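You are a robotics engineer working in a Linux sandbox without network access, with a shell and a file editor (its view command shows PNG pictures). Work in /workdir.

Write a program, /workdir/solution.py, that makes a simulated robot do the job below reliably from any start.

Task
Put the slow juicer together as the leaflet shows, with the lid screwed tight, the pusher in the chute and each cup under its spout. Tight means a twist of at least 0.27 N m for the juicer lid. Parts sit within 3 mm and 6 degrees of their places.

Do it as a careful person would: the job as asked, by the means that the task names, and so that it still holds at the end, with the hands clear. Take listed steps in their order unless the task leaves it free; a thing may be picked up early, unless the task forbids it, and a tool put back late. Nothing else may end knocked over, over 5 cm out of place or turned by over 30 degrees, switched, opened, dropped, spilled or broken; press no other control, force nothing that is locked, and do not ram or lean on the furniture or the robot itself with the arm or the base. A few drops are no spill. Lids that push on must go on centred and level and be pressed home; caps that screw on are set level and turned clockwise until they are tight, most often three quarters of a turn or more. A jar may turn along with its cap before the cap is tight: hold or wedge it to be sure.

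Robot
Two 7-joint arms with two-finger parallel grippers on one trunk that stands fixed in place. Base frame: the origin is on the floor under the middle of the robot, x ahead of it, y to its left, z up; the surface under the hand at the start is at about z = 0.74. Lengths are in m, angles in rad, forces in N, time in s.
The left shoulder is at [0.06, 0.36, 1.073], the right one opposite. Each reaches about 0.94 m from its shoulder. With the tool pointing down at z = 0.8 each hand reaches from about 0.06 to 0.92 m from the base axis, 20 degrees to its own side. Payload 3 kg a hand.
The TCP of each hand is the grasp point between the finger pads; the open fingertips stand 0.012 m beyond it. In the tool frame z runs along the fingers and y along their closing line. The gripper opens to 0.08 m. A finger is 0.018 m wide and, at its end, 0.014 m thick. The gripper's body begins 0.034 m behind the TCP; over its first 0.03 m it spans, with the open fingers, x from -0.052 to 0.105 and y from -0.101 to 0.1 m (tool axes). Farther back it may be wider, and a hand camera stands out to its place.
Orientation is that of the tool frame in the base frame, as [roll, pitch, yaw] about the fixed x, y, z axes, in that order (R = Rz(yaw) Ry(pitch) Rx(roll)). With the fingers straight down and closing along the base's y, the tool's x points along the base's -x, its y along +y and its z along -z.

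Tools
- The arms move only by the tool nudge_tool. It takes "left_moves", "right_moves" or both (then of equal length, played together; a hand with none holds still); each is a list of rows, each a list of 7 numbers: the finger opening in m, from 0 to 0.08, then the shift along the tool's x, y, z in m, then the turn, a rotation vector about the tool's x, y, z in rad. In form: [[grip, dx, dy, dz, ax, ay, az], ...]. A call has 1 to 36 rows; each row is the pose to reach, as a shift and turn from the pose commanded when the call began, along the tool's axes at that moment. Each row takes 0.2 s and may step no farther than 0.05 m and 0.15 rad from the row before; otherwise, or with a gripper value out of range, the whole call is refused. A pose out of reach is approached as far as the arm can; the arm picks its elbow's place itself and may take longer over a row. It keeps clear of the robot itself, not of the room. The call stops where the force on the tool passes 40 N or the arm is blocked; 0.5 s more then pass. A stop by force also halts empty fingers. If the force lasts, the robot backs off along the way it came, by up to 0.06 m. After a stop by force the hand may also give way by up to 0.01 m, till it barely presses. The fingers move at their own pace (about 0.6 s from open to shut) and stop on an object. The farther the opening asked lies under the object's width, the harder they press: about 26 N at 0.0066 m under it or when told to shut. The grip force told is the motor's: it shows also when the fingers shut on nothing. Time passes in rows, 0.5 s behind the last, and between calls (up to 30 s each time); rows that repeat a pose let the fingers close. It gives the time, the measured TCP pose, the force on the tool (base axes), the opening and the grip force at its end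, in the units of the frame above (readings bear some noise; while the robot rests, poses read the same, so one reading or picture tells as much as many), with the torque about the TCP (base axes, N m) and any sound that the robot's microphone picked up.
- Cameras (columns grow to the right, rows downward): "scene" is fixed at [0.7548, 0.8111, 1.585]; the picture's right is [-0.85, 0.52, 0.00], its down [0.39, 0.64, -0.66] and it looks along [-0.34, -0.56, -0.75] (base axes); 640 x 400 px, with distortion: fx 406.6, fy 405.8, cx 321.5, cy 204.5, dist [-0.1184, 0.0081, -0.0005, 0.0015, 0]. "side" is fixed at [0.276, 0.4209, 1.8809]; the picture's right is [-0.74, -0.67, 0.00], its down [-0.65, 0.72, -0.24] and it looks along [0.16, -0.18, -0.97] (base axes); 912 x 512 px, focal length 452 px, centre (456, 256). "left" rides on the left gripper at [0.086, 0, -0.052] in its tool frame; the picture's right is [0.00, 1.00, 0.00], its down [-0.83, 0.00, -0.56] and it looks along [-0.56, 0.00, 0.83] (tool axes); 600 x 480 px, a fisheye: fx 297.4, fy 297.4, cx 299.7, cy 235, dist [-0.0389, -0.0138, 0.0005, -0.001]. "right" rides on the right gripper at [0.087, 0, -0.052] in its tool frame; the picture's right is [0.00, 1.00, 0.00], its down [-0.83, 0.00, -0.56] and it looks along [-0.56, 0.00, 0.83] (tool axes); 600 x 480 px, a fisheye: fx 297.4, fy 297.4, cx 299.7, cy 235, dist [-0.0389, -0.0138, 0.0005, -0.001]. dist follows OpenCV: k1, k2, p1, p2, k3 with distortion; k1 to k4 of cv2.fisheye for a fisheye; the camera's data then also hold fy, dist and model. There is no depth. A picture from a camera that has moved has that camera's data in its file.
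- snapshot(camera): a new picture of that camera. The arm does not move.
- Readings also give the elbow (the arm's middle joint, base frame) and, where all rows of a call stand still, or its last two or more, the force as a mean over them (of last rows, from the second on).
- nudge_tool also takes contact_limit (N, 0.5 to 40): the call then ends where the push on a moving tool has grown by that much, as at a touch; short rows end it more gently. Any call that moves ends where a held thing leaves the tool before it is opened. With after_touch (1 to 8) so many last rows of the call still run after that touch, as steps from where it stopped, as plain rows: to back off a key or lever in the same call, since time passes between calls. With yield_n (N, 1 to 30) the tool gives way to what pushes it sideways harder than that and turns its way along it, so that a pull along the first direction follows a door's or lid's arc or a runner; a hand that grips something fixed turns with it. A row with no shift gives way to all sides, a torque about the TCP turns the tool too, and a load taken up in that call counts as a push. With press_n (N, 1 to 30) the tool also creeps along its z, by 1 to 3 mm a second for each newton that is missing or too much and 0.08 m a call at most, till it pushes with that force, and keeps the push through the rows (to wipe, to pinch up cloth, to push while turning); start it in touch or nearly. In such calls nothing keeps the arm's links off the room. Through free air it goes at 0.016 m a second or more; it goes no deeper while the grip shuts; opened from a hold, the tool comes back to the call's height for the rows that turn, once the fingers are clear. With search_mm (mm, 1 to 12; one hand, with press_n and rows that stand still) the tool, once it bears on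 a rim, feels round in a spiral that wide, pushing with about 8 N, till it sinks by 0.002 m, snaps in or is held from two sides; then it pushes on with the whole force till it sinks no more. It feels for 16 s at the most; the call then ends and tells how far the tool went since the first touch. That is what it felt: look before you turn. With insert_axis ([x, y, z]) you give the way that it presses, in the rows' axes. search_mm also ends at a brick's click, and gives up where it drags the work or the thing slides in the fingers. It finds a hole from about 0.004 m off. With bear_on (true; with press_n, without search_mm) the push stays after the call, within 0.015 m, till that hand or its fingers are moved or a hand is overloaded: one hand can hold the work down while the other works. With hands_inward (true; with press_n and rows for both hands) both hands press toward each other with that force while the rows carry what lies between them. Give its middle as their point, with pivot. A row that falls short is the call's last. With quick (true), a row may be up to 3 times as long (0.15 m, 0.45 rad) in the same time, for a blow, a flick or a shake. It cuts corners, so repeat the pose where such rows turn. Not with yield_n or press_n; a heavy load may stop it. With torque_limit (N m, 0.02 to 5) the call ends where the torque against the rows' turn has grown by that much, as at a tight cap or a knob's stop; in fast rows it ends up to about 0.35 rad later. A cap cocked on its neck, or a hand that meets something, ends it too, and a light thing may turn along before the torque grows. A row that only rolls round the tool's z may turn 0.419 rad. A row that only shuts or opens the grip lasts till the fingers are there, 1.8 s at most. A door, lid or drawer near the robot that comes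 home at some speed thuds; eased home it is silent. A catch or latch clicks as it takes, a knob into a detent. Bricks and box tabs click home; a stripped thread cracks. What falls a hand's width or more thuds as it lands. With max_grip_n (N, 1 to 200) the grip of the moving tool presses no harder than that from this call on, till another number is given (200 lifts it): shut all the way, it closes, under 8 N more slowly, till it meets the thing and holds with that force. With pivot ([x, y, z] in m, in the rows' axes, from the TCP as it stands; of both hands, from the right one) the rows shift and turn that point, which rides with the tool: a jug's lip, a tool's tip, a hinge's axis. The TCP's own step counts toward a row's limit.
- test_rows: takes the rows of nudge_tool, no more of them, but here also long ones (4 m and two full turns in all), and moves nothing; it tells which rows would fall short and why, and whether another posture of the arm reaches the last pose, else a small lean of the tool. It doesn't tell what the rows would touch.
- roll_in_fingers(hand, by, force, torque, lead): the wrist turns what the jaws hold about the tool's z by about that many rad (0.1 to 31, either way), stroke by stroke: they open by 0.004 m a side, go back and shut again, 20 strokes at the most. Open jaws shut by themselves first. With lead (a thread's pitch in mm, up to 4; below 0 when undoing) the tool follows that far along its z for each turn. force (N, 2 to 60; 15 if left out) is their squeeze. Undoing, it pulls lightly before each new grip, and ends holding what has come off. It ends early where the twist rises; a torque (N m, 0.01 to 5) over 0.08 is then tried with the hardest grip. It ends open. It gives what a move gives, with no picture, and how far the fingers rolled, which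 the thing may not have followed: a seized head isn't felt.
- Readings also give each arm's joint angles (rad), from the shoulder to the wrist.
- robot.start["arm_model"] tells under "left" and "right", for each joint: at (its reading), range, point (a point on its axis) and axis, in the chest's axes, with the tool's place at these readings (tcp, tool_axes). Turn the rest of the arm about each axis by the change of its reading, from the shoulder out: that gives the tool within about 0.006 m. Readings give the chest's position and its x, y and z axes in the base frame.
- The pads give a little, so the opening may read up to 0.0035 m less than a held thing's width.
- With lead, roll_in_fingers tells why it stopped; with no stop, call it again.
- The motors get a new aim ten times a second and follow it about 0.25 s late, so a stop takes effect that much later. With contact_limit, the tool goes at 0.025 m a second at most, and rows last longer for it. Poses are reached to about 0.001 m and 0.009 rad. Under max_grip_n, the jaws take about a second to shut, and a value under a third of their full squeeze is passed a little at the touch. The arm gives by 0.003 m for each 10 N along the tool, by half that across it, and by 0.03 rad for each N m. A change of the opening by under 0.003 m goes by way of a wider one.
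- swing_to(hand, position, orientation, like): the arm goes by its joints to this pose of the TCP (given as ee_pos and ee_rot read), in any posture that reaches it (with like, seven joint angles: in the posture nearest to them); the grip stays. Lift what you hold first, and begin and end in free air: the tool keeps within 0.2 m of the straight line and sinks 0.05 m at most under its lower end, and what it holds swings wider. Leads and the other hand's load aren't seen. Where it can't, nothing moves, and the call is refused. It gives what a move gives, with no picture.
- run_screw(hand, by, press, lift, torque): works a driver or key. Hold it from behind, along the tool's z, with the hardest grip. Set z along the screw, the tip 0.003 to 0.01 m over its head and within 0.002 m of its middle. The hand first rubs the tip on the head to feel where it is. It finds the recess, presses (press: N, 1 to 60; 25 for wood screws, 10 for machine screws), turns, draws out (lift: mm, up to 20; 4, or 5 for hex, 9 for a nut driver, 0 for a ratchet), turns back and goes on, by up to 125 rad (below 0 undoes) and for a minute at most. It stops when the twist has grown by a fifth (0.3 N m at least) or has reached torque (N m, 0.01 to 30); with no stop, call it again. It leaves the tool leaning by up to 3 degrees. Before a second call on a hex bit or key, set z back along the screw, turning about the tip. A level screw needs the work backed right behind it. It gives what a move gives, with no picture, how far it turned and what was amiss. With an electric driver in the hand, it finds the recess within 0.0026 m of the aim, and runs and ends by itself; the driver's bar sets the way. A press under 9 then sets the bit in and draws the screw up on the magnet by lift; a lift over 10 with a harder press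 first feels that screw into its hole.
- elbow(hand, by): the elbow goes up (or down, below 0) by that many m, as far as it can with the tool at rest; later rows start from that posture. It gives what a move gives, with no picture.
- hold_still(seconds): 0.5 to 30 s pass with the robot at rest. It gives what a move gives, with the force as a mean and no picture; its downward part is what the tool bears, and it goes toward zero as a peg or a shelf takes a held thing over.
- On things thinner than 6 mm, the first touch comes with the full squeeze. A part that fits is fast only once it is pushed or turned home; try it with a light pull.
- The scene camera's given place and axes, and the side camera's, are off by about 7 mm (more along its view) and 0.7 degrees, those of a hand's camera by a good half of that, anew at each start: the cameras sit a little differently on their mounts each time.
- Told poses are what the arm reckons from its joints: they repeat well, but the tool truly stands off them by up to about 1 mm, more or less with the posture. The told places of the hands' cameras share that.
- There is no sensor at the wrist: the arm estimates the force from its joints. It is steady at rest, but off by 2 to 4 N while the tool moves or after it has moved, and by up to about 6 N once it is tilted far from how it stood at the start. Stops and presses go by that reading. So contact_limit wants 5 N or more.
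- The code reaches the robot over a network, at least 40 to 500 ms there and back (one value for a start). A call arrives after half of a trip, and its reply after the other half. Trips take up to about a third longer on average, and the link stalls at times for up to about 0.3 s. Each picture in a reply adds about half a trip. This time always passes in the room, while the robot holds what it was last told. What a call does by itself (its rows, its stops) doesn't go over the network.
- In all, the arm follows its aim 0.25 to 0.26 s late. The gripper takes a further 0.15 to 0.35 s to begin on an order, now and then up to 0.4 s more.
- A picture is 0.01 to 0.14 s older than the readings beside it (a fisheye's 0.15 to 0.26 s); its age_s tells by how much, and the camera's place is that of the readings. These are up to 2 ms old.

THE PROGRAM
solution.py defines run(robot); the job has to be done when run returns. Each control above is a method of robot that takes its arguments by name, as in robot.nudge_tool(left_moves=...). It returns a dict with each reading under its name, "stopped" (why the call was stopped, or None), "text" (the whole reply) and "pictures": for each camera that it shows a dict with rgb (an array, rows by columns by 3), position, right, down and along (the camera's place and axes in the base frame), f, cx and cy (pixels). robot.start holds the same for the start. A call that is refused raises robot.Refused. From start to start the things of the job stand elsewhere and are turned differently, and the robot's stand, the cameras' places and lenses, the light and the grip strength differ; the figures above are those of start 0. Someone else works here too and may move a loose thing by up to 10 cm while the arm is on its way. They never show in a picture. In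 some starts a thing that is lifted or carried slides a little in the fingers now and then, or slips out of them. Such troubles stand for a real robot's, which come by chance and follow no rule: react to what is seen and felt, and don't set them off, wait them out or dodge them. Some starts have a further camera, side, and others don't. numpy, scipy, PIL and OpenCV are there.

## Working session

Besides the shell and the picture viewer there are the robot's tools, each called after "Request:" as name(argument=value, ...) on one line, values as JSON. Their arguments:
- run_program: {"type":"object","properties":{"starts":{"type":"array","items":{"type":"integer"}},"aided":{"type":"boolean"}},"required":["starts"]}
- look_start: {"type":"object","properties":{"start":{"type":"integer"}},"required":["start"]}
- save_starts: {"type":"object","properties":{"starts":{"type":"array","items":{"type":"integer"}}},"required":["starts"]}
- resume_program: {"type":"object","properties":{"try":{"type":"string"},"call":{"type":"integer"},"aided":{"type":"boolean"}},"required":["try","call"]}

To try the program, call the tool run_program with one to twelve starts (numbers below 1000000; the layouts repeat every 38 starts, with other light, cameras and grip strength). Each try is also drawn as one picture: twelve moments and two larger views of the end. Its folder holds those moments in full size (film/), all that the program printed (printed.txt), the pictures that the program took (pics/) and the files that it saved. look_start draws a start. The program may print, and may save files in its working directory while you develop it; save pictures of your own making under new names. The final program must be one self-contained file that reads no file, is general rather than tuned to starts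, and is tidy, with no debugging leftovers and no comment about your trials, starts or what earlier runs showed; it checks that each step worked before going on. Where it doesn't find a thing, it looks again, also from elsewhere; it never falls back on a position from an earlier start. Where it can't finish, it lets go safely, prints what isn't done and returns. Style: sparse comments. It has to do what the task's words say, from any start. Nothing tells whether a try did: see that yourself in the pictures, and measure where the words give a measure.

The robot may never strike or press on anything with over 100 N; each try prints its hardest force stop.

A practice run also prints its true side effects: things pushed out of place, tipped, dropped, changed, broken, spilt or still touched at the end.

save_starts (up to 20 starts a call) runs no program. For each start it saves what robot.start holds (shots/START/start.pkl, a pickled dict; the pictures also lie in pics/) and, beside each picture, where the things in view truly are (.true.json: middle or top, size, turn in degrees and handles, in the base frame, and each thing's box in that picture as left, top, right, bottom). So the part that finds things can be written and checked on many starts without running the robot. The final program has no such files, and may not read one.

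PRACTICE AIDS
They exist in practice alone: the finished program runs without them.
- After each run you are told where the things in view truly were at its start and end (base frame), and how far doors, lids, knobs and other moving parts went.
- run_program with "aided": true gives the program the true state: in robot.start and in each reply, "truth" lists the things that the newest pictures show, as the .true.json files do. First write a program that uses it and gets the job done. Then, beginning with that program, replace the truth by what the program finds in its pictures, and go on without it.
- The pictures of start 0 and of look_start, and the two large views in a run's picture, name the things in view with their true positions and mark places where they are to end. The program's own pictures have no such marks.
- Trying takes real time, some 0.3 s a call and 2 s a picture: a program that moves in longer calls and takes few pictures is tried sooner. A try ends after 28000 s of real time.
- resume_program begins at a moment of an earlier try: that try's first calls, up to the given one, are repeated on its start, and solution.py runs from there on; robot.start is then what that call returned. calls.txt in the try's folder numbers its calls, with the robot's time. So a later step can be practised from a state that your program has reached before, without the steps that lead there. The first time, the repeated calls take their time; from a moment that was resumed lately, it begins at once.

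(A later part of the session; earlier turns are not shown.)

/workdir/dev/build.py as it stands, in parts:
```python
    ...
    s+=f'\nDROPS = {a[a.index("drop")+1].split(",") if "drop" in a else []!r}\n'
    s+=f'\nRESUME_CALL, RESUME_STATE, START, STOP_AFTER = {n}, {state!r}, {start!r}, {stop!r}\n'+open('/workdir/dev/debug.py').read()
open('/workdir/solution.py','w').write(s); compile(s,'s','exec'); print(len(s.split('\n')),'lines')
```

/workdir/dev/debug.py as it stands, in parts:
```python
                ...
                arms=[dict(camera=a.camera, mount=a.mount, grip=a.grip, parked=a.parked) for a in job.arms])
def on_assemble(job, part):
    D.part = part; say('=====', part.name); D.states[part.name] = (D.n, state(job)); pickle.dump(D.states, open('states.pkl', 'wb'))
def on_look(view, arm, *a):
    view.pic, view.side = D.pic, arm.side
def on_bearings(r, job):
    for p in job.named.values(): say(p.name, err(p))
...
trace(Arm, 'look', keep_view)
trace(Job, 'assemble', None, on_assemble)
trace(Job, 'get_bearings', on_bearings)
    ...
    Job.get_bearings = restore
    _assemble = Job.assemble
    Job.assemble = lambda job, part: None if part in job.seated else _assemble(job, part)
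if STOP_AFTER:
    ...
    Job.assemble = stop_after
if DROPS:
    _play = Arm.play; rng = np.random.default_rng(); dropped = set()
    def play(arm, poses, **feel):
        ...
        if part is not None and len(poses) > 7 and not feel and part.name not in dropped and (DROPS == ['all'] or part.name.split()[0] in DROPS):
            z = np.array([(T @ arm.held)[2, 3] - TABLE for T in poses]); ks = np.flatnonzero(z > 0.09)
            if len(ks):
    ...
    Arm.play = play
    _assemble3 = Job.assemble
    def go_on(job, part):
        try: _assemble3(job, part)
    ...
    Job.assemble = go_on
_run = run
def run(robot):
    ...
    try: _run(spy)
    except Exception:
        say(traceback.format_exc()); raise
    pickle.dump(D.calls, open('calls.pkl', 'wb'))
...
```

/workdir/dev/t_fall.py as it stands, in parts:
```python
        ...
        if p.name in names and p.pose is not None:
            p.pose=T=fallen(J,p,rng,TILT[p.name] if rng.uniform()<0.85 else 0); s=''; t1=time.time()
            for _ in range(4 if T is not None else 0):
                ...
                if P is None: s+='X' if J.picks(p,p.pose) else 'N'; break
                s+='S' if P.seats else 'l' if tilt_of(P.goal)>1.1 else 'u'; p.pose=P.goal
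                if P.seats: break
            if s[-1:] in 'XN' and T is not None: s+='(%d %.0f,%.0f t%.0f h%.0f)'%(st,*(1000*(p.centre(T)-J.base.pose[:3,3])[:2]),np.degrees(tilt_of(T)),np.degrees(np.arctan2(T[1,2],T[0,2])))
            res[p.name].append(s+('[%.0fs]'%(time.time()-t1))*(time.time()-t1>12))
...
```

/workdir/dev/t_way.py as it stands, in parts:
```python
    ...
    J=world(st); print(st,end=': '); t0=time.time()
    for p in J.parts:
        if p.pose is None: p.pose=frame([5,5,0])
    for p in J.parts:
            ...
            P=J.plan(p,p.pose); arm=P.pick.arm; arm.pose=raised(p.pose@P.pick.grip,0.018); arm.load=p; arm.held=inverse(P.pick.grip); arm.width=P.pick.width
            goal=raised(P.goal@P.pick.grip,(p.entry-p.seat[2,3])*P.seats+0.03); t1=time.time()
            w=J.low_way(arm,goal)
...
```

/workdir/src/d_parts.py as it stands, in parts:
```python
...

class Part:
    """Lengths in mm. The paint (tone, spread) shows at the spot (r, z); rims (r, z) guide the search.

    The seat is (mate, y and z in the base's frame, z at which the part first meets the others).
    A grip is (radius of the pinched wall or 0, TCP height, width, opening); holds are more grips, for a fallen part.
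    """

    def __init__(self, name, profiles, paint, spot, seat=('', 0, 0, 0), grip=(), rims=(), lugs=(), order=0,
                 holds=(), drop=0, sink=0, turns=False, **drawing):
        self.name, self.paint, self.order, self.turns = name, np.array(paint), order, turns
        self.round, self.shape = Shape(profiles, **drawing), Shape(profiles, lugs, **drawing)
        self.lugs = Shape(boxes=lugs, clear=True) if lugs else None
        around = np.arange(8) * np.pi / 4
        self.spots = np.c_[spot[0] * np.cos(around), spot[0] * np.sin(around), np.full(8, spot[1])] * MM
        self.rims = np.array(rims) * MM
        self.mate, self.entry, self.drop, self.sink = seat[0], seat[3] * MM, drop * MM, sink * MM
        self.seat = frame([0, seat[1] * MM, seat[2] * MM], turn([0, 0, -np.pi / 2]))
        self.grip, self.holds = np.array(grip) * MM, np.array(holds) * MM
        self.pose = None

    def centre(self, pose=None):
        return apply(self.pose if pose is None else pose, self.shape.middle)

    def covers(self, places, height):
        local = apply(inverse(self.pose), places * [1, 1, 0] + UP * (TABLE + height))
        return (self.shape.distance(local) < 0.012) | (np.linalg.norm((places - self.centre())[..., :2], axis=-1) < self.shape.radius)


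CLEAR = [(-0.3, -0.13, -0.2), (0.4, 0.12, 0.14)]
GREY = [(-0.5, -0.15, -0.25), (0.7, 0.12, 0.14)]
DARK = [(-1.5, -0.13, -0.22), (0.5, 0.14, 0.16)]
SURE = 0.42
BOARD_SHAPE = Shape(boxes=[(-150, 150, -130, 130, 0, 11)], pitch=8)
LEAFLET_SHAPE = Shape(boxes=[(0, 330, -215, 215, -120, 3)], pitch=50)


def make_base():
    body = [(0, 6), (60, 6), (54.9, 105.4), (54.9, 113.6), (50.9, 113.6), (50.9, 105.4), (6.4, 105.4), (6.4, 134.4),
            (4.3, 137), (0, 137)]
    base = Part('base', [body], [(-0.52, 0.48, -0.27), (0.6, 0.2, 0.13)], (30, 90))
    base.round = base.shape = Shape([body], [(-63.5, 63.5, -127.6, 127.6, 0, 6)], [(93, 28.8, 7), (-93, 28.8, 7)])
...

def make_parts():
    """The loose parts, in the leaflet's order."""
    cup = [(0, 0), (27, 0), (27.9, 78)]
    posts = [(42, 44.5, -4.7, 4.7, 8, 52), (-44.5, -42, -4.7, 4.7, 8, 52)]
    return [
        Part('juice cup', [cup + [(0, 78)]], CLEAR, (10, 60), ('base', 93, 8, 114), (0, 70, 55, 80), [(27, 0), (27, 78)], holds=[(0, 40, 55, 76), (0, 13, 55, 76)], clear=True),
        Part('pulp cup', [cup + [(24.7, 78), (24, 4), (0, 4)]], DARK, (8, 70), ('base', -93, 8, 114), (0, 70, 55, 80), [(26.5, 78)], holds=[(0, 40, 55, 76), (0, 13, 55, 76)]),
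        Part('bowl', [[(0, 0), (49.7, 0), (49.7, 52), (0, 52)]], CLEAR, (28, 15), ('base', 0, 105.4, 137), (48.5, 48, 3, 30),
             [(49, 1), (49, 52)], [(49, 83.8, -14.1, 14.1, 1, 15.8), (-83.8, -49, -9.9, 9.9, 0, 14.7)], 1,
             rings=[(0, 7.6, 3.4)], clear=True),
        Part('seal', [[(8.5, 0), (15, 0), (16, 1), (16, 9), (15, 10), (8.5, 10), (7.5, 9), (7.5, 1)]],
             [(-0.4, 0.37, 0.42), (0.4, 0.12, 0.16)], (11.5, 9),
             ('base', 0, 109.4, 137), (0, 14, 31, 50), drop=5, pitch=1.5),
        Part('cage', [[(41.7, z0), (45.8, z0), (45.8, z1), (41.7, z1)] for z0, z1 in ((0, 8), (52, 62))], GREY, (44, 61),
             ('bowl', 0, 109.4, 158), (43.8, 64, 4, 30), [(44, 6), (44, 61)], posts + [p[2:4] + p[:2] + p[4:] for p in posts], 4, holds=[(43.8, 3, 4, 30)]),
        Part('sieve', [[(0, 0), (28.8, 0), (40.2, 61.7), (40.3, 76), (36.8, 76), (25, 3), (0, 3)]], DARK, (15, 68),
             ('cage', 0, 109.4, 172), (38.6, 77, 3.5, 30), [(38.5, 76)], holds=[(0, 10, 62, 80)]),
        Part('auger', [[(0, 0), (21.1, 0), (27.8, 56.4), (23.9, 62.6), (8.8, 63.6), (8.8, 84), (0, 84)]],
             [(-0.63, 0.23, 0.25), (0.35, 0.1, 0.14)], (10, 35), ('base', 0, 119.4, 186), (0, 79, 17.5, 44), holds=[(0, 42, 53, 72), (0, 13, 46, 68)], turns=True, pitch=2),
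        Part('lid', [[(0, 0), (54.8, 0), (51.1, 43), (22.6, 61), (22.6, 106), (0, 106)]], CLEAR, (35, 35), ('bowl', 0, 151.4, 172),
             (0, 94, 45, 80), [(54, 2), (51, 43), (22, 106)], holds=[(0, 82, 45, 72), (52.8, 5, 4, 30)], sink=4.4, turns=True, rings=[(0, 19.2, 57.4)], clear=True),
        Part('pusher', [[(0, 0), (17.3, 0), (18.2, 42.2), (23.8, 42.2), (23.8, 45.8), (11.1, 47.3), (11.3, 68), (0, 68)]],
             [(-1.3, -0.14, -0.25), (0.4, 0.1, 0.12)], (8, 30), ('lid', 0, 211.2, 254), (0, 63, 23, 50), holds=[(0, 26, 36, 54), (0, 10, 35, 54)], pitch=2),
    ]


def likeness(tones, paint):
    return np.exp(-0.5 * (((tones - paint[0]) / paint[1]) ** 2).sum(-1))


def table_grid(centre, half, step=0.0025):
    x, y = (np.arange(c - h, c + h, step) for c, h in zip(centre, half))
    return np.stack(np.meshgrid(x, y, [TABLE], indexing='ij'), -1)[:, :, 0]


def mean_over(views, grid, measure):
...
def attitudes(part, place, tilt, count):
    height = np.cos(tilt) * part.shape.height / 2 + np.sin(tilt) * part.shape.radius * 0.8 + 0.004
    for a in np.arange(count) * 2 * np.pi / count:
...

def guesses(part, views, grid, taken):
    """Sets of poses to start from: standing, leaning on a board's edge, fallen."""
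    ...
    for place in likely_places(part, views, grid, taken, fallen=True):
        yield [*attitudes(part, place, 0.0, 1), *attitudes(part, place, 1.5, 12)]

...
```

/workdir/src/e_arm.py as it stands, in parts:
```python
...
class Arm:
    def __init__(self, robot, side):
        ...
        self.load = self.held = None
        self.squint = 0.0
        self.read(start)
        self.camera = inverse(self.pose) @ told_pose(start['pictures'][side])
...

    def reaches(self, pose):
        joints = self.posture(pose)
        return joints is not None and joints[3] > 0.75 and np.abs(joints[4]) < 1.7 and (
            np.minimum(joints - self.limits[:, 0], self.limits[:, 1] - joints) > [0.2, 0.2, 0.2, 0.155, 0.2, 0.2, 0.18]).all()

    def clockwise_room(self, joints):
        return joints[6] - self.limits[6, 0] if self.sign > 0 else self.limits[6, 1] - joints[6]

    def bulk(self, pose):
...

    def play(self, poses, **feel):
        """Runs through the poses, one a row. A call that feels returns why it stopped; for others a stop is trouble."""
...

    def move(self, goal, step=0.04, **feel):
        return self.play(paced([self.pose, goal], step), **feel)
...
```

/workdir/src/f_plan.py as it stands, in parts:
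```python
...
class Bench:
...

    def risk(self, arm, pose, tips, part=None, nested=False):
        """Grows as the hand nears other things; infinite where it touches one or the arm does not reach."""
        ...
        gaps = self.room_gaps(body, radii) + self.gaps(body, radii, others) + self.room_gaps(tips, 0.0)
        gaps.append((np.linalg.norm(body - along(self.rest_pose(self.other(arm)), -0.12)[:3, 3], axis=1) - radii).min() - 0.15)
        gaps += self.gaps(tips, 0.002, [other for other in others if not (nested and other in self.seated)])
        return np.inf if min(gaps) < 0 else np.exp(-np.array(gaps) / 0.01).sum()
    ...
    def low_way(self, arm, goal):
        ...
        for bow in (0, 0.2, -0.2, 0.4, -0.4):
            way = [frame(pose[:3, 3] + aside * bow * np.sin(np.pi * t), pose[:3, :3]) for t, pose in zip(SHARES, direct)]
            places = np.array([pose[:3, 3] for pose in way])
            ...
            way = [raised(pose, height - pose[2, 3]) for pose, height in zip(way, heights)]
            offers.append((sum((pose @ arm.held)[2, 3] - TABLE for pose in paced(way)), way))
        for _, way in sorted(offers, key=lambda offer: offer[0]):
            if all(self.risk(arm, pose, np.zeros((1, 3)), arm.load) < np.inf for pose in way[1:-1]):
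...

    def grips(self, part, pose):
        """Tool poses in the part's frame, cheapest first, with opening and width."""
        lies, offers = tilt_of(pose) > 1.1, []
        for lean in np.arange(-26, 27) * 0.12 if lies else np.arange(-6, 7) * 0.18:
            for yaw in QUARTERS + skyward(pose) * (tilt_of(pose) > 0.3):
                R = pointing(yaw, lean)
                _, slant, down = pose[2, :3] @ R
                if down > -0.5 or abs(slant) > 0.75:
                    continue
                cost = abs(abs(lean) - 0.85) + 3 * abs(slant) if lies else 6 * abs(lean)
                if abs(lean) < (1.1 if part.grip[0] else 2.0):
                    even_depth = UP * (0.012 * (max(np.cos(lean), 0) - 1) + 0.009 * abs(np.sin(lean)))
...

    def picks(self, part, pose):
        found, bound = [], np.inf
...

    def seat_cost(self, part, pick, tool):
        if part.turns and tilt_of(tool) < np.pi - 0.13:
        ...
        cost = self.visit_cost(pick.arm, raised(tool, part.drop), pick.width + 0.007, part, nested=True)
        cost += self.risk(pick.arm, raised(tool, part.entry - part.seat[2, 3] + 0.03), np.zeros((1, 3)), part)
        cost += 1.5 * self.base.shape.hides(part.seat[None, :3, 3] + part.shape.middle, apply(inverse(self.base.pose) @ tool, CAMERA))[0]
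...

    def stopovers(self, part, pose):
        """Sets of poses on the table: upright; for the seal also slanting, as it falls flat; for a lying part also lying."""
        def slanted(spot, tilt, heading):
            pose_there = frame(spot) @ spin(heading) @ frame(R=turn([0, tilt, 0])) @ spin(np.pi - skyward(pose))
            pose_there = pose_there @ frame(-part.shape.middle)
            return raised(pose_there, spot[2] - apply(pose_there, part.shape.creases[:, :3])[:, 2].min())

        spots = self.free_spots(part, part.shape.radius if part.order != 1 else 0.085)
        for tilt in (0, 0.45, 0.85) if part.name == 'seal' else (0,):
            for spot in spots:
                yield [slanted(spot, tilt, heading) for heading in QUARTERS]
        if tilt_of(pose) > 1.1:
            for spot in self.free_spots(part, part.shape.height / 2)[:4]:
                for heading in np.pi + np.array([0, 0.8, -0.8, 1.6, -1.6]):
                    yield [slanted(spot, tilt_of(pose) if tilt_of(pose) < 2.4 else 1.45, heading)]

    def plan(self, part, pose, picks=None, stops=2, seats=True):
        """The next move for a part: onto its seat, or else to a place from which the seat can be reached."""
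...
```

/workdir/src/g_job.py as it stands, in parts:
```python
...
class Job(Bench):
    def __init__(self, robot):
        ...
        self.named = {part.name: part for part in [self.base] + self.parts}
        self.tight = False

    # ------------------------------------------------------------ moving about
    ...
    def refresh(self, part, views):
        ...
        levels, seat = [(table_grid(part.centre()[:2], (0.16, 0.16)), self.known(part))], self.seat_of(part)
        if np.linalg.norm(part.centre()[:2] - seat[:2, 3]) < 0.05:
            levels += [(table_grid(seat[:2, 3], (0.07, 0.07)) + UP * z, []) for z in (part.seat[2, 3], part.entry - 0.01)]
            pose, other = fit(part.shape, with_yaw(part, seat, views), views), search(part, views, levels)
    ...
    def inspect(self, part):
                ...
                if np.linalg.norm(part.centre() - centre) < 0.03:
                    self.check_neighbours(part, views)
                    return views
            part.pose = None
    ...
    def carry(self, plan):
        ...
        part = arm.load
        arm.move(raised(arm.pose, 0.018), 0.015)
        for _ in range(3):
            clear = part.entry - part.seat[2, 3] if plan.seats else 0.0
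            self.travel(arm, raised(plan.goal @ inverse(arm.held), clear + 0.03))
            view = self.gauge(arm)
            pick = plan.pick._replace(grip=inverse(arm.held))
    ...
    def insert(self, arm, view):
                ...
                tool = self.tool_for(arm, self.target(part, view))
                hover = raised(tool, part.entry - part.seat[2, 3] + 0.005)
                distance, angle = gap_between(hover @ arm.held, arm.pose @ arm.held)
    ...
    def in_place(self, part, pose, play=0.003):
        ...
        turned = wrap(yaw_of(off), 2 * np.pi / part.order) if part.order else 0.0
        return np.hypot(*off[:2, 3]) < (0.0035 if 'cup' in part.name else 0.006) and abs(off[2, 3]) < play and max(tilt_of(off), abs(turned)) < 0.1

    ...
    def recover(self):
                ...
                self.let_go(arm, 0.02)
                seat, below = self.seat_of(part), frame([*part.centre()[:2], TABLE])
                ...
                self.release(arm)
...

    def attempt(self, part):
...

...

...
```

```bash
cd /workdir/dev && cat > t_probe.py <<'EOF'
from t_plan import *
J=world(11); out=pickle.load(open('/workdir/runs/016_start11/probe.pkl','rb'))
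rows=[]
for side,T,n,t in out:
    arm=J.arms[side=='right']; body,r=arm.bulk(T); o=J.other(arm); pts=o.chain(o.posture(J.rest_pose(o)))[1]
    w=body[-5]; k=(body[:-2,0]-r[:-2]).argmin()
    upper=np.linspace(pts[1],pts[3],6); fore=np.linspace(pts[3],pts[4],6)
    d=lambda P:(np.linalg.norm(body[:,None]-P,axis=2).min(1)-r).min()
    rows.append(('short' in t, d(upper), d(fore), d(along(J.rest_pose(o),-0.12)[None,:3,3]), (np.hypot(*body[:-2,:2].T)-r[:-2]).min(), *(w*[1,arm.sign,1]), t[t.find('(')+8:][:50]))
for r in sorted(rows,key=lambda r:r[1])[:14]: print(r[0],np.round(r[1:8],2),r[8]*r[0])
print()
for r in sorted(rows,key=lambda r:r[4])[:14]: print(r[0],np.round(r[1:8],2),r[8]*r[0])
print()
for r in rows:
    if r[0]: print(r[0],np.round(r[1:8],2),r[8]*r[0])
J=world(7); arm=J.arms[1]; T=frame([.31,.183,.792],pointing(np.radians(162),np.radians(83)))
for s in (1,-1):
    T=frame([.31,.183,.792],pointing(np.radians(162),s*np.radians(83)))
    if arm.posture(T) is not None: body,r=arm.bulk(T); print(s,T[:3,2],arm.posture(T),body[-7:],(np.hypot(*body[:-2,:2].T)-r[:-2]).min())
print(J.arms[0].points, J.arms[0].chain(J.arms[0].posture(J.rest_pose(J.arms[0])))[1])
EOF
python3 t_probe.py; cd ..; python3 - <<'EOF'
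import pickle,numpy as np
for run,n in (('015_start7',96),('015_start10',147)):
    for c in pickle.load(open(f'runs/{run}/calls.pkl','rb')):
        if c[0]==n: r=c[3]; print(r['right_ee_pos'],r['right_ee_rot'],r['right_joint angles'],r['right_elbow'],r['left_ee_pos'],r['left_elbow'])
EOF
```

```text
True [ 0.03  0.26  0.31  0.11  0.15 -0.33  1.09]  the arm would meet the other arm; short by 0.021 
True [ 0.03  0.3   0.38  0.11  0.14 -0.32  1.03]  the arm would meet the other arm; short by 0.03 m
True [ 0.04  0.29  0.38  0.06  0.15 -0.22  1.07]  the arm would meet the other arm; short by 0.006 
True [ 0.04  0.27  0.31  0.1   0.17 -0.3   1.08]  the arm would meet the other arm; short by 0.012 
True [ 0.05  0.32  0.38  0.13  0.16 -0.33  1.02]  the arm would meet the other arm; short by 0.011 
False [ 0.06  0.32  0.36  0.1   0.23 -0.24  1.04] 
False [ 0.07  0.27  0.29  0.12  0.22 -0.27  1.08] 
False [ 0.07  0.27  0.3   0.1   0.21 -0.23  1.1 ] 
True [ 0.07  0.27  0.27  0.12  0.21 -0.27  1.08]  the arm would meet the other arm; short by 0.013 
True [ 0.07  0.32  0.32  0.13  0.21 -0.29  1.03]  the arm would meet the other arm; short by 0.004 
False [ 0.08  0.34  0.36  0.11  0.23 -0.24  1.01] 
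False [ 0.09  0.33  0.42  0.09  0.22 -0.23  0.99] 
False [ 0.09  0.32  0.3   0.14  0.23 -0.3   1.06] 
True [ 0.09  0.27  0.27  0.12  0.21 -0.3   1.11]  the arm would meet the other arm; short by 0.014 

False [ 0.16  0.31  0.48 -0.    0.1  -0.14  1.  ] 
False [0.27 0.37 0.55 0.03 0.12 0.04 1.11] 
False [ 0.12  0.32  0.45  0.04  0.13 -0.13  1.06] 
False [ 0.18  0.34  0.49  0.04  0.23 -0.12  0.91] 
False [ 0.16  0.34  0.5   0.04  0.17 -0.14  0.97] 
False [ 0.19  0.35  0.51  0.05  0.15 -0.11  0.98] 
False [ 0.13  0.34  0.43  0.05  0.2  -0.13  0.98] 
False [ 0.21  0.36  0.47  0.05  0.2  -0.04  0.98] 
False [ 0.11  0.33  0.45  0.06  0.17 -0.15  1.02] 
True [ 0.04  0.29  0.38  0.06  0.15 -0.22  1.07]  the arm would meet the other arm; short by 0.006 
True [ 0.11  0.33  0.5   0.06  0.07 -0.28  0.91]  the arm would meet the other arm; short by 0.018 
False [ 0.22  0.35  0.5   0.07  0.18 -0.13  0.96] 
False [ 0.1   0.28  0.34  0.07  0.18 -0.15  1.13] 
False [ 0.16  0.35  0.49  0.08  0.23 -0.13  0.99] 

True [ 0.1   0.31  0.29  0.13  0.23 -0.26  1.07]  the arm would meet the other arm; short by 0.004 
True [ 0.04  0.27  0.31  0.1   0.17 -0.3   1.08]  the arm would meet the other arm; short by 0.012 
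True [ 0.03  0.26  0.31  0.11  0.15 -0.33  1.09]  the arm would meet the other arm; short by 0.021 
True [ 0.07  0.32  0.32  0.13  0.21 -0.29  1.03]  the arm would meet the other arm; short by 0.004 
True [ 0.05  0.32  0.38  0.13  0.16 -0.33  1.02]  the arm would meet the other arm; short by 0.011 
True [ 0.04  0.29  0.38  0.06  0.15 -0.22  1.07]  the arm would meet the other arm; short by 0.006 
True [ 0.07  0.27  0.27  0.12  0.21 -0.27  1.08]  the arm would meet the other arm; short by 0.013 
True [ 0.1   0.32  0.32  0.13  0.22 -0.28  1.04]  the arm would meet the other arm; short by 0.012 
True [ 0.09  0.27  0.27  0.12  0.21 -0.3   1.11]  the arm would meet the other arm; short by 0.014 
True [ 0.11  0.33  0.5   0.06  0.07 -0.28  0.91]  the arm would meet the other arm; short by 0.018 
True [ 0.03  0.3   0.38  0.11  0.14 -0.32  1.03]  the arm would meet the other arm; short by 0.03 m
1 [-0.944  0.307 -0.122] [ 0.512  1.108  0.379  1.479  0.847  1.539 -2.48 ] [[ 0.442  0.14   0.809]
 [ 0.527  0.112  0.82 ]
 [ 0.481  0.071  0.886]
 [ 0.441  0.009  0.951]
 [ 0.401 -0.054  1.016]
 [ 0.361 -0.116  1.081]
 [ 0.322 -0.178  1.145]] 0.3126150645983848
-1 [ 0.944 -0.307 -0.122] [ 1.861  1.023 -0.448  1.699 -1.007  1.317 -0.589] [[ 0.178  0.226  0.809]
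 [ 0.093  0.254  0.82 ]
 [ 0.108  0.197  0.89 ]
 [ 0.082  0.134  0.961]
 [ 0.057  0.072  1.032]
 [ 0.032  0.009  1.103]
 [ 0.006 -0.054  1.174]] 0.023515357881684962
[[0.06  0.36  0.   ]
 [0.06  0.36  0.   ]
 [0.106 0.351 0.312]
 [0.184 0.326 0.3  ]
 [0.545 0.21  0.197]
 [0.545 0.21  0.197]
 [0.628 0.183 0.09 ]] [[ 0.06   0.36   1.073]
 [ 0.06   0.36   1.073]
 [-0.177  0.343  1.282]
 [-0.122  0.347  1.344]
 [ 0.242  0.373  1.487]
 [ 0.242  0.373  1.487]
 [ 0.33   0.38   1.38 ]]
[0.3225, 0.1709, 0.8562] [-2.965, -1.374, -0.525] [1.792, 0.803, -0.401, 1.827, -1.066, 1.328, -0.593] [0.0299, -0.08, 1.238] [0.3296, 0.3815, 1.2801] [-0.1228, 0.3669, 1.343]
[0.3365, 0.2133, 0.8148] [-2.467, -1.274, -0.787] [1.04, 0.888, 0.431, 1.794, -1.752, 1.58, -0.363] [0.1779, -0.09, 1.2139] [0.3297, 0.4806, 1.28] [-0.0888, 0.294, 1.356]
```

```bash
cd /workdir/dev && cat > t_flip.py <<'EOF'
from show import *
import itertools
cup=[(0,0),(27,0),(27.9,78)]
V={'juice cup':[PARTS['juice cup'].shape, Shape([cup+[(0,78)]],rings=[(0,24.7,78)],clear=True), Shape([cup+[(0,78)]],rings=[(0,24.7,78),(0,24,4)],clear=True)]}
name=sys.argv[1]; part=PARTS[name]; res=[]
for run in sorted(os.listdir('/workdir/runs')) if (os:=__import__('os')) else ():
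    if run<'012' or not os.path.exists(f'/workdir/runs/{run}/events.pkl'): continue
    E=[e for e in events(run) if e['kind']=='inspect' and e['name']==name]
    for a,b in list(zip(E[::2],E[1::2]))[:4]:
        views=[view_of(run,a),view_of(run,b)]; row=[]
        for S in V.get(name,[part.shape]):
            F=frame(UP*S.height,turn([np.pi,0,0])); sc=[]
            for T in (a['pose'],a['pose']@F):
                T=fit(S,with_yaw(part,T,views),views,(3,2,1.5,1,1,1)); sc.append(support(S,T,views))
            row+= [sc[0],sc[0]-sc[1]]
        res.append(row+[tilt_of(a['pose'])])
R=np.array(res); print(name,len(R)); print(' min',R.min(0),'\n p10',np.percentile(R,10,0),'\n med',np.median(R,0)); print(R[R[:,-1]>1]); print(np.sort(R[:,1])[:8])
EOF
(python3 t_flip.py 'juice cup' > /tmp/a.txt 2>&1; python3 t_flip.py cage >> /tmp/a.txt 2>&1) & (python3 t_flip.py 'bowl' > /tmp/b.txt 2>&1; python3 t_flip.py 'pulp cup' >> /tmp/b.txt 2>&1); wait; cat /tmp/a.txt /tmp/b.txt
```

```text
juice cup 54
 min [0.605 0.015 0.505 0.038 0.462 0.048 0.   ] 
 p10 [0.661 0.062 0.595 0.065 0.533 0.088 0.   ] 
 med [0.743 0.101 0.648 0.098 0.586 0.115 0.   ]
[[0.605 0.018 0.505 0.042 0.467 0.089 1.548]
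 [0.711 0.059 0.613 0.118 0.524 0.135 1.573]
 [0.645 0.015 0.617 0.118 0.553 0.199 1.555]
 [0.645 0.042 0.556 0.104 0.462 0.102 1.569]]
[0.015 0.018 0.042 0.055 0.059 0.062 0.064 0.068]
Traceback (most recent call last):
  File "/workdir/dev/t_flip.py", line 10, in <module>
    views=[view_of(run,a),view_of(run,b)]; row=[]
           ~~~~~~~^^^^^^^
  File "/workdir/dev/show.py", line 11, in view_of
    pic=load(pic_file(run,e['pic'])); v=View(pic,e['tool'],e['opening'],e['mount']); v.pic=pic; return v
             ~~~~~~~~^^^^^^^^^^^^^^
  File "/workdir/dev/show.py", line 9, in pic_file
    return dict(zip(calls[::-1],files[::-1]))[n]
           ~~~~~~~~~~~~~~~~~~~~~~~~~~~~~~~~~~^^^
KeyError: 177
Traceback (most recent call last):
  File "/workdir/dev/t_flip.py", line 10, in <module>
    views=[view_of(run,a),view_of(run,b)]; row=[]
           ~~~~~~~^^^^^^^
  File "/workdir/dev/show.py", line 11, in view_of
    pic=load(pic_file(run,e['pic'])); v=View(pic,e['tool'],e['opening'],e['mount']); v.pic=pic; return v
             ~~~~~~~~^^^^^^^^^^^^^^
  File "/workdir/dev/show.py", line 9, in pic_file
    return dict(zip(calls[::-1],files[::-1]))[n]
           ~~~~~~~~~~~~~~~~~~~~~~~~~~~~~~~~~~^^^
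KeyError: 114
pulp cup 32
 min [0.708 0.039 0.   ] 
 p10 [0.745 0.051 0.   ] 
 med [0.801 0.093 0.   ]
[]
[0.039 0.04  0.05  0.05  0.055 0.055 0.063 0.065]
```

```bash
cd /workdir/dev && sed -i 's/        views=\[view_of(run,a),view_of(run,b)\]; row=\[\]/        try: views=[view_of(run,a),view_of(run,b)]; row=[]\n        except KeyError: continue/' t_flip.py && (python3 t_flip.py cage > /tmp/a.txt 2>&1) & (cd /workdir/dev; sleep 1; python3 t_flip.py 'bowl' > /tmp/b.txt 2>&1); wait; cat /tmp/a.txt /tmp/b.txt; ls /workdir/runs/015_start2/pics | wc -l; grep -c snapshot /workdir/runs/015_start2/calls.txt; ls /workdir/runs/015_start2/pics | head -50 | tr '\n' ' '
```

```text
cage 22
 min [0.572 0.025 0.   ] 
 p10 [0.642 0.041 0.   ] 
 med [0.714 0.066 0.   ]
[]
[0.025 0.034 0.04  0.05  0.052 0.053 0.054 0.056]
bowl 36
 min [ 0.345 -0.18   0.   ] 
 p10 [0.518 0.106 0.   ] 
 med [0.608 0.177 0.   ]
[[0.517 0.107 1.558]
 [0.52  0.104 1.557]
 [0.527 0.114 1.557]]
[-0.18  -0.163 -0.144  0.104  0.107  0.114  0.145  0.155]
154
73
000_left.json 000_left.png 000_right.json 000_right.png 000_scene.json 000_scene.png 000_side.json 000_side.png 006_left.json 006_left.png 010_left.json 010_left.png 013_left.json 013_left.png 017_left.json 017_left.png 020_left.json 020_left.png 024_left.json 024_left.png 029_left.json 029_left.png 032_left.json 032_left.png 039_right.json 039_right.png 042_right.json 042_right.png 046_right.json 046_right.png 049_right.json 049_right.png 053_right.json 053_right.png 056_right.json 056_right.png 060_right.json 060_right.png 064_right.json 064_right.png 068_right.json 068_right.png 076_left.json 076_left.png 093_right.json 093_right.png 096_right.json 096_right.png 100_right.json 100_right.png 
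```

```bash
cd /workdir && cat > /tmp/e1.py <<'EOF'
exec(open('/tmp/ed.py').read())
between('src/d_parts.py', 'class Part:', 'CLEAR = ', '''class Part:
    """Lengths in mm. The paint (tone, spread) shows at the spot (r, z); rims (r, z) guide the search.

    The seat is (mate, y and z in the base's frame, z at which the part first meets the others).
    A grip is (radius of the pinched wall or 0, TCP height, width, opening). For a fallen part there are more of them, the holds,
    and the handles (x, z, roll of the closing line, width). Set down at one of its slants, a part falls upright.
    """

    def __init__(self, name, profiles, paint, spot, seat=('', 0, 0, 0), grip=(), rims=(), lugs=(), order=0,
                 holds=(), handles=(), slants=(), inner_rings=(), drop=0, sink=0, turns=False, **drawing):
        self.name, self.paint, self.order, self.turns, self.slants = name, np.array(paint), order, turns, slants
        self.round, self.shape = Shape(profiles, **drawing), Shape(profiles, lugs, **drawing)
        self.detail = Shape(profiles, rings=inner_rings, **drawing) if inner_rings else self.shape
        self.lugs = Shape(boxes=lugs, clear=True) if lugs else None
        around = np.arange(8) * np.pi / 4
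        self.spots = np.c_[spot[0] * np.cos(around), spot[0] * np.sin(around), np.full(8, spot[1])] * MM
        self.rims, self.grip, self.holds, self.handles = np.array(rims) * MM, np.array(grip) * MM, np.array(holds) * MM, handles
        self.mate, self.rise, self.drop, self.sink = seat[0], (seat[3] - seat[2]) * MM, drop * MM, sink * MM
        self.seat = frame([0, seat[1] * MM, seat[2] * MM], turn([0, 0, -np.pi / 2]))
        self.is_cup = seat[1] != 0
        self.lead = np.array([0, 0.035 * np.sign(seat[1]), 0.018]) if self.is_cup else UP * (self.rise + 0.03)
        self.pose, self.fell = None, False

    def centre(self, pose=None):
        return apply(self.pose if pose is None else pose, self.shape.middle)

    def covers(self, places, height):
        local = apply(inverse(self.pose), places * [1, 1, 0] + UP * (TABLE + height))
        return (self.shape.distance(local) < 0.012) | (np.linalg.norm((places - self.centre())[..., :2], axis=-1) < self.shape.radius)

    def grips(self, lean, yaws, lies):
        """Extra cost, tool pose in the part's frame, opening and width of each grip at this lean from the part's axis."""
        even_depth = UP * (0.012 * (max(np.cos(lean), 0) - 1) + 0.009 * abs(np.sin(lean)))
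        for R in (pointing(yaw, lean) for yaw in yaws):
            offers = [(0, even_depth, self.grip)] if abs(lean) < (1.1 if self.grip[0] else 2.0) else []
            offers += [(2, -0.005 * R[:, 2], hold) for hold in self.holds if lies and (abs(lean) > 2 or not hold[0])]
            for cost, shift, (wall, height, width, opening) in offers:
                for side in (-1, 1) if wall else (0,):
                    yield cost, frame(UP * height + shift + R[:, 1] * wall * side, R), opening, width
        for x, z, roll, width in self.handles if lies else ():
            for yaw in (0, np.pi):
                grip, opening = frame([x * MM, 0, z * MM], turn([roll, 0, 0]) @ pointing(yaw, lean)), (width + 20) * MM
                if self.round.distance(apply(grip, finger_points(opening))).min() > 0.003:
                    yield 2, grip, opening, width * MM


''')
between('src/d_parts.py', 'def make_parts():', 'def likeness', '''def make_parts():
    """The loose parts, in the leaflet's order."""
    cup = [(0, 0), (27, 0), (27.9, 78)]
    cup_holds = [(0, 40, 55, 76), (0, 13, 55, 76)]
    posts = [(42, 44.5, -4.7, 4.7, 8, 52), (-44.5, -42, -4.7, 4.7, 8, 52)]
    return [
        Part('juice cup', [cup + [(0, 78)]], CLEAR, (10, 60), ('base', 93, 8, 10), (0, 70, 55, 80),
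             rims=[(27, 0), (27, 78)], holds=cup_holds, inner_rings=[(0, 24.7, 78), (0, 24, 4)], clear=True),
        Part('pulp cup', [cup + [(24.7, 78), (24, 4), (0, 4)]], DARK, (8, 70), ('base', -93, 8, 10), (0, 70, 55, 80),
             rims=[(26.5, 78)], holds=cup_holds),
        Part('bowl', [[(0, 0), (49.7, 0), (49.7, 52), (0, 52)]], CLEAR, (28, 15), ('base', 0, 105.4, 137), (48.5, 48, 3, 30),
             rims=[(49, 1), (49, 52)], lugs=[(49, 83.8, -14.1, 14.1, 1, 15.8), (-83.8, -49, -9.9, 9.9, 0, 14.7)], order=1,
             handles=[(69, 8, 0, 28), (-69, 8, 0, 20), (69, 8, np.pi / 2, 15), (-69, 8, np.pi / 2, 15)],
             slants=(0.45, 0.85), rings=[(0, 7.6, 3.4)], clear=True),
        Part('seal', [[(8.5, 0), (15, 0), (16, 1), (16, 9), (15, 10), (8.5, 10), (7.5, 9), (7.5, 1)]],
             [(-0.4, 0.37, 0.42), (0.4, 0.12, 0.16)], (11.5, 9), ('base', 0, 109.4, 137), (0, 14, 31, 50),
             slants=(0.45, 0.85), drop=5, pitch=1.5),
        Part('cage', [[(41.7, z0), (45.8, z0), (45.8, z1), (41.7, z1)] for z0, z1 in ((0, 8), (52, 62))], GREY, (44, 61),
             ('bowl', 0, 109.4, 158), (43.8, 64, 4, 30), rims=[(44, 6), (44, 61)],
             lugs=posts + [p[2:4] + p[:2] + p[4:] for p in posts], order=4, holds=[(43.8, 3, 4, 30)], slants=(0.45,)),
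        Part('sieve', [[(0, 0), (28.8, 0), (40.2, 61.7), (40.3, 76), (36.8, 76), (25, 3), (0, 3)]], DARK, (15, 68),
             ('cage', 0, 109.4, 172), (38.6, 77, 3.5, 30), rims=[(38.5, 76)], holds=[(0, 10, 62, 80)]),
        Part('auger', [[(0, 0), (21.1, 0), (27.8, 56.4), (23.9, 62.6), (8.8, 63.6), (8.8, 84), (0, 84)]],
             [(-0.63, 0.23, 0.25), (0.35, 0.1, 0.14)], (10, 35), ('base', 0, 119.4, 186), (0, 79, 17.5, 44),
             holds=[(0, 42, 53, 72), (0, 13, 46, 68)], turns=True, pitch=2),
        Part('lid', [[(0, 0), (54.8, 0), (51.1, 43), (22.6, 61), (22.6, 106), (0, 106)]], CLEAR, (35, 35),
             ('bowl', 0, 151.4, 172), (0, 94, 45, 80), rims=[(54, 2), (51, 43), (22, 106)],
             holds=[(0, 82, 45, 72), (52.8, 5, 4, 30)], slants=(0.45,), sink=4.4, turns=True, rings=[(0, 19.2, 57.4)], clear=True),
        Part('pusher', [[(0, 0), (17.3, 0), (18.2, 42.2), (23.8, 42.2), (23.8, 45.8), (11.1, 47.3), (11.3, 68), (0, 68)]],
             [(-1.3, -0.14, -0.25), (0.4, 0.1, 0.12)], (8, 30), ('lid', 0, 211.2, 254), (0, 63, 23, 50),
             holds=[(0, 26, 36, 54), (0, 10, 35, 54)], pitch=2),
    ]


''')
sub('src/d_parts.py', "height = np.cos(tilt) * part.shape.height / 2", "height = abs(np.cos(tilt)) * part.shape.height / 2")
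sub('src/d_parts.py', "yield [*attitudes(part, place, 0.0, 1), *attitudes(part, place, 1.5, 12)]",
    "yield [pose for tilt, count in ((0.0, 1), (1.5, 12), (np.pi, 1)) for pose in attitudes(part, place, tilt, count)]")
sub('src/d_parts.py', "def guesses(", '''def which_way_up(part, pose, views):
    """The pose, or the same end over end where the finer edges confirm that better."""
    flipped = pose @ frame(2 * part.shape.middle, turn([np.pi, 0, 0]))
    poses = [settled(part, with_yaw(part, either, views), views) for either in (pose, flipped)]
    bias = 1.0 if part.name == 'seal' else 0.01
    return max(poses, key=lambda pose: support(part.detail, pose, views) + bias * pose[2, 2])


def guesses(''')
# arms
sub('src/e_arm.py', "        self.squint = 0.0\n", "        self.squint, self.barred = 0.0, []\n")
between('src/e_arm.py', '    def reaches(self, pose):', '    def clockwise_room', '''    def reaches(self, pose):
        if pose[2, 2] > 0.15 or any(distance < 0.12 and angle < 0.35 for distance, angle in (gap_between(pose, bar) for bar in self.barred)):
            return False
        joints = self.posture(pose)
        return joints is not None and joints[3] > 0.75 and np.abs(joints[4]) < 1.7 and (
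            np.minimum(joints - self.limits[:, 0], self.limits[:, 1] - joints) > [0.2, 0.2, 0.2, 0.155, 0.2, 0.2, 0.18]).all()

''')
between('src/e_arm.py', '    def play(self, poses, **feel):', '    def move(', '''    def send(self, poses, **feel):
        """One call with as many of the poses as fit in it; gives their number and why the call stopped."""
        rows = []
        for pose in poses[:36]:
            step = inverse(self.pose) @ pose
            rows.append([self.grip, *step[:3, 3].tolist(), *turn_of(step[:3, :3]).tolist()])
            if np.linalg.norm(rows[-1][4:]) > 2.9:
                break
        try:
            return len(rows), self.read(self.robot.nudge_tool(**{self.side + '_moves': rows}, **feel))['stopped']
        except self.robot.Refused as refusal:
            raise Trouble(f'a move was refused: {refusal}')

    def play(self, poses, **feel):
        """Runs through the poses, one a row. A call that feels returns why it stopped; for others a stop is trouble."""
        self.parked, trail = False, [self.pose] + poses
        while poses:
            count, stopped = self.send(poses, **feel)
            if self.load is not None and self.width < 0.0012:
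                raise Trouble(f'the {self.load.name} slipped out of the fingers')
            if stopped and feel:
                return stopped
            distance, angle = gap_between(self.pose, poses[count - 1])
            if stopped or not feel and (distance > 0.008 or angle > 0.04):
                self.barred += [self.pose, poses[-1]]
                last = np.argmin([np.dot(gap_between(self.pose, pose), [3, 1]) for pose in trail])
                self.send(paced([self.pose] + trail[:max(last, 1)][::-1][:4]) + [trail[max(last - 4, 0)]])
                raise Trouble(f'the {self.side} arm was held up: {stopped or "out of reach"}')
            poses = poses[count:]
        return None

''')
# planning
between('src/f_plan.py', '    def grips(self, part, pose):', '    def picks', '''    def grips(self, part, pose):
        """Cost, tool pose in the part's frame, opening and width of the grips that come from above, cheapest first."""
        lies, offers = tilt_of(pose) > 1.1, []
        for lean in np.arange(-26, 27) * 0.12 if lies else np.arange(-6, 7) * 0.18:
            for extra, grip, opening, width in part.grips(lean, QUARTERS + skyward(pose) * (tilt_of(pose) > 0.3), lies):
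                _, slant, down = pose[2, :3] @ grip[:3, :3]
                if down < -0.4 and abs(slant) < 0.75:
                    offers.append((extra + (abs(abs(lean) - 0.85) + 3 * abs(slant) if lies else 6 * abs(lean)), grip, opening, width))
        return sorted(offers, key=lambda offer: offer[0])

''')
sub('src/f_plan.py', "        gaps.append((np.linalg.norm(body - along(self.rest_pose(self.other(arm)), -0.12)[:3, 3], axis=1) - radii).min() - 0.15)\n",
 "        gaps += self.robot_gaps(self.other(arm), body, radii)\n")
sub('src/f_plan.py', "    def risk(self", '''    def robot_gaps(self, resting, points, radii):
        """Gaps to the trunk and to the resting arm's upper link and hand."""
        rest = self.rest_pose(resting)
        joints = resting.chain(resting.posture(rest))[1]
        balls = [(along(rest, -0.12)[:3, 3], 0.15)] + [(centre, 0.115) for centre in np.linspace(joints[1], joints[3], 3)]
        gaps = [np.linalg.norm(points - centre, axis=1) - size for centre, size in balls] + [np.hypot(*points[:, :2].T) - 0.1]
        return [(np.array(gaps) - radii).min()]

    def risk(self''')
sub('src/f_plan.py', "self.risk(pick.arm, raised(tool, part.entry - part.seat[2, 3] + 0.03), np.zeros((1, 3)), part)", "self.risk(pick.arm, shifted(tool, part.lead), np.zeros((1, 3)), part)")
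sub('src/a_head.py', '''def raised(T, height):
    return frame(T[:3, 3] + UP * height, T[:3, :3])


def along(T, distance):
    return frame(T[:3, 3] + T[:3, 2] * distance, T[:3, :3])
''', '''def shifted(T, shift):
    return frame(T[:3, 3] + shift, T[:3, :3])


def raised(T, height):
    return shifted(T, UP * height)


def along(T, distance):
    return shifted(T, T[:3, 2] * distance)
''')
sub('src/c_view.py', "uv, shifted, ahead = ", "uv, beside, ahead = "); sub('src/c_view.py', "((shifted - uv) * n)", "((beside - uv) * n)")
sub('src/f_plan.py', "way = [frame(pose[:3, 3] + aside * bow * np.sin(np.pi * t), pose[:3, :3]) for t, pose in zip(SHARES, direct)]", "way = [shifted(pose, aside * bow * np.sin(np.pi * t)) for t, pose in zip(SHARES, direct)]")
sub('src/f_plan.py', "            offers.append((sum((pose @ arm.held)[2, 3] - TABLE for pose in paced(way)), way))\n",
 "            x, _, z = np.array([(pose @ arm.held)[:3, 3] - self.base.pose[:3, 3] for pose in paced(way) or way]).T\n            offers.append((z @ (1 + 10 * np.maximum(x, 0)), way))\n")
between('src/f_plan.py', '    def stopovers(self', '    def plan(', '''    def stopovers(self, part, pose):
        """Sets of poses on the table: upright, slanting, and for a fallen part also lying."""
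        def slanted(spot, tilt, heading, upper_side):
            there = frame(spot) @ spin(heading) @ frame(R=turn([0, tilt, 0])) @ spin(np.pi - upper_side) @ frame(-part.shape.middle)
            return raised(there, spot[2] - apply(there, part.shape.creases[:, :3])[:, 2].min())

        spots = self.free_spots(part, 0.085 if part.handles else part.shape.radius)
        sides = (0, np.pi) if part.handles and tilt_of(pose) > 2.4 else (skyward(pose),)
        for tilt in (0,) + part.slants:
            for spot in spots:
                yield [slanted(spot, tilt, heading, side) for heading in QUARTERS for side in sides]
        if tilt_of(pose) > 1.1:
            for spot in self.free_spots(part, 0.085 if part.handles else part.shape.height / 2)[:5]:
                for heading in np.pi + np.array([0, 0.8, -0.8, 1.6, -1.6]):
                    yield [slanted(spot, tilt_of(pose) if tilt_of(pose) < 2.4 else 1.45, heading, skyward(pose))]

''')
# job
sub('src/g_job.py', "for z in (part.seat[2, 3], part.entry - 0.01)]", "for z in part.seat[2, 3] + np.array([0, part.rise - 0.01])]")
sub('src/g_job.py', "                    self.check_neighbours(part, views)\n", "                    if part.fell or tilt_of(part.pose) > 1.1:\n                        part.pose = which_way_up(part, part.pose, views)\n                    self.check_neighbours(part, views)\n")
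sub('src/g_job.py', '''        arm.move(raised(arm.pose, 0.018), 0.015)
        for _ in range(3):
            clear = part.entry - part.seat[2, 3] if plan.seats else 0.0
            self.travel(arm, raised(plan.goal @ inverse(arm.held), clear + 0.03))
''', '''        arm.move(shifted(arm.pose, part.lead if part.is_cup and self.near_seat(part) else UP * 0.018), 0.015)
        for _ in range(3):
            self.travel(arm, shifted(plan.goal @ inverse(arm.held), part.lead if plan.seats else UP * 0.025))
''')
sub('src/g_job.py', "if np.linalg.norm(part.centre()[:2] - seat[:2, 3]) < 0.05:", "if self.near_seat(part):")
sub('src/f_plan.py', "    def seat_cost(", '''    def near_seat(self, part, within=0.05):
        return np.linalg.norm(part.centre()[:2] - self.seat_of(part)[:2, 3]) < within

    def seat_cost(''')
sub('src/g_job.py', "raised(tool, part.entry - part.seat[2, 3] + 0.005)", "raised(tool, part.rise + 0.005)")
sub('src/g_job.py', "(0.0035 if 'cup' in part.name else 0.006)", "(0.0035 if part.is_cup else 0.006)")
between('src/g_job.py', "                seat, below = self.seat_of(part)", "            elif part is not None and self.in_place", '''                part.pose = raised(self.seat_of(part), part.rise) if self.near_seat(part, 0.08) else frame([*part.centre()[:2], TABLE])
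                part.fell = True
''')
between('src/g_job.py', "    def attempt(self, part):", None, '''    def attempt(self, part):
        self.recover()
        views = self.inspect(part)
        if part.fell:
            part.fell = False
            struck = [cup for cup in self.seated if cup.is_cup and min(
                np.linalg.norm((place - cup.centre())[:2]) for place in (part.centre(), self.fall_place)) < 0.16]
            if struck:
                self.seated = [other for other in self.seated if other not in struck]
                return False
        if self.near_seat(part, 0.01):
            self.target(part, views[-1])
            if self.in_place(part, part.pose) and (self.tight or not part.sink):
                return True
        plan = self.take(part)
        if part.sink and self.in_place(part, part.pose, 0.007) and self.screw(plan.pick.arm):
            return self.release(plan.pick.arm)
        return self.carry(plan)

    def left_to_do(self):
        return [part for part in self.parts if part not in self.seated]

    def assemble(self):
        self.get_bearings()
        tries = Counter()
        while self.left_to_do():
            part = self.left_to_do()[0]
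            tries[part] += 1
            if tries[part] > (14 if part.pose is not None else 2):
                raise Trouble(f'the {part.name} could not be put in its place')
            try:
                if self.attempt(part):
                    self.seated.append(part)
                    tries[part] = 0
            except Trouble as trouble:
                print(f'{part.name}: {trouble}')


def run(robot):
    job = Job(robot)
    try:
        job.assemble()
    except Trouble as trouble:
        print(f'Stopped: {trouble}. Not done:', ', '.join(part.name for part in job.left_to_do()))
    for step in (job.recover, *(lambda arm=arm: job.park(arm) for arm in job.arms)):
        try:
            step()
        except Trouble as trouble:
            print(f'While clearing the hands: {trouble}')
''')
sub('src/g_job.py', "                part.fell = True\n", "                part.fell, self.fall_place = True, part.centre()\n")
sub('src/g_job.py', "        self.tight = False\n", "        self.tight, self.fall_place = False, None\n")
sub('src/a_head.py', "from collections import namedtuple", "from collections import Counter, namedtuple")
# debug
between('dev/debug.py', "def on_assemble(job, part):", "def on_look", '''def on_assemble(job, part):
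    if getattr(D, 'part', None) is not part:
        say('=====', part.name); D.states[part.name] = (D.n, state(job)); pickle.dump(D.states, open('states.pkl', 'wb'))
    D.part = part
''')
sub('dev/debug.py', "trace(Job, 'assemble', None, on_assemble)", "trace(Job, 'attempt', None, on_assemble)")
between('dev/debug.py', "    _assemble = Job.assemble\n", "if DROPS:", "")
between('dev/debug.py', "    _assemble3 = Job.assemble\n", "_run = run", '''    _attempt = Job.attempt; fails = Counter()
    def go_on(job, part):
        fails[part.name] += 1
        if fails[part.name] > 8 or part.pose is None and fails[part.name] > 1:
            say('GIVEN UP', part.name)
            if part.name in ('bowl', 'cage', 'lid'): raise KeyboardInterrupt
            job.recover(); job.parts.remove(part); return False
        if _attempt(job, part): fails[part.name] = 0; return True
    Job.attempt = go_on
''')
sub('dev/debug.py', "    except Exception:\n        say(traceback", "    except KeyboardInterrupt: pass\n    except Exception:\n        say(traceback")
sub('dev/debug.py', "ks = np.flatnonzero(z > 0.09)", "ks = np.flatnonzero(z > 0.07)")
sub('dev/t_way.py', "raised(P.goal@P.pick.grip,(p.entry-p.seat[2,3])*P.seats+0.03)", "shifted(P.goal@P.pick.grip,p.lead if P.seats else UP*0.025)")
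sub('dev/t_fall.py', "TILT[p.name] if rng.uniform()<0.85 else 0", "TILT[p.name] if rng.uniform()<0.7 or p.name in ('auger','pusher') else 180")
sub('dev/t_fall.py', "p.pose=P.goal\n", "p.pose=P.goal\n                if 0.1<tilt_of(p.pose)<1.1: p.pose=frame([*p.centre()[:2],.74])@spin(yaw_of(p.pose))\n")
sub('dev/t_fall.py', "    for p in J.parts:\n        if p.name in names", "    for p in J.parts:\n        if p.name in names")
EOF
python3 /tmp/e1.py && grep -n "entry" src/*.py dev/debug.py; python3 dev/build.py drop all && cd dev && (python3 t_fall.py 1 14 bowl sieve > /tmp/a.txt 2>&1 & (python3 t_way.py 0 7 10 19; python3 t_fall.py 2 10 cage lid 'pulp cup' ) > /tmp/b.txt 2>&1; wait; cat /tmp/a.txt /tmp/b.txt)
```

```text
1590 lines
bowl X(9 18,257 t180 h170) X(10 44,188 t180 h-148) X(11 159,280 t90 h33) X(10 25,209 t90 h9) X(0 9,240 t90 h169) X(13 74,224 t90 h103) X(4 35,246 t180 h126) X(11 71,362 t90 h118) X(10 56,173 t90 h-60) X(6 154,301 t90 h54) X(4 -50,332 t90 h106) X(15 54,275 t90 h136) X(18 -54,156 t90 h-36) X(9 45,224 t90 h100)
sieve uS uS luS[19s] X(10 -148,-103 t180 h150) luS[13s] uS X(4 -141,82 t180 h118) uS luS[15s] luS[13s] luS uS luS X(9 -224,74 t180 h147)
160s
0: juice 000000000 0.4s | pulp  11111111111122210 0.5s | bowl 00001233445555 0.7s | seal 1233332233333456666 0.8s | cage 00000001233456666 0.8s | sieve 000123456666 1.1s | auger 0000000123456677 0.9s | lid 00012233344556666777777777 1.5s | pushe 00000000002345678999 1.2s | 
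7: juice 000112221122 0.5s | pulp  000000000000000111110000 0.6s | bowl 0112333334445555 0.9s | seal 1123444433445666 1.0s | cage 000001233456666 0.9s | sieve 0000123456666 1.6s | auger 011223456666677 1.9s | lid 01122333445566677777777 1.8s | pushe 0000000001234678999 0.8s | 
10: juice 0000000012344554432 0.4s | pulp  001111111111000 0.6s | bowl 0000000000001112333444555555 0.5s | seal 1111111111233333332211 0.3s | cage 00111111123456666 0.6s | sieve 000123456666 1.3s | auger 00001124444323456677 0.6s | lid 000001112334455666777777777 1.1s | pushe 00000000012345678999 0.6s | 
19: juice 00012334444321 0.3s | pulp  00000000000000 0.3s | bowl 00001233333445555555 0.6s | seal 0112344321110012355666 0.5s | cage 000123456666 0.8s | sieve 00012345566666 1.3s | auger 000000123456677 0.6s | lid 111111111111111111233456777777777 0.7s | pushe 000000011235678999 0.6s | 
cage luS X(5 -115,326 t180 h-26) uS luS[12s] uS uS uS uS uS uS
lid luS[13s] uS uS luS luS[12s] luS[12s] uS uS luS[13s] luS
pulp cup luS[29s] luS[15s] uS uS luS[15s] X(14 55,-459 t180 h30) luS N(14 -25,-286 t89 h-112) luS uS
237s
```

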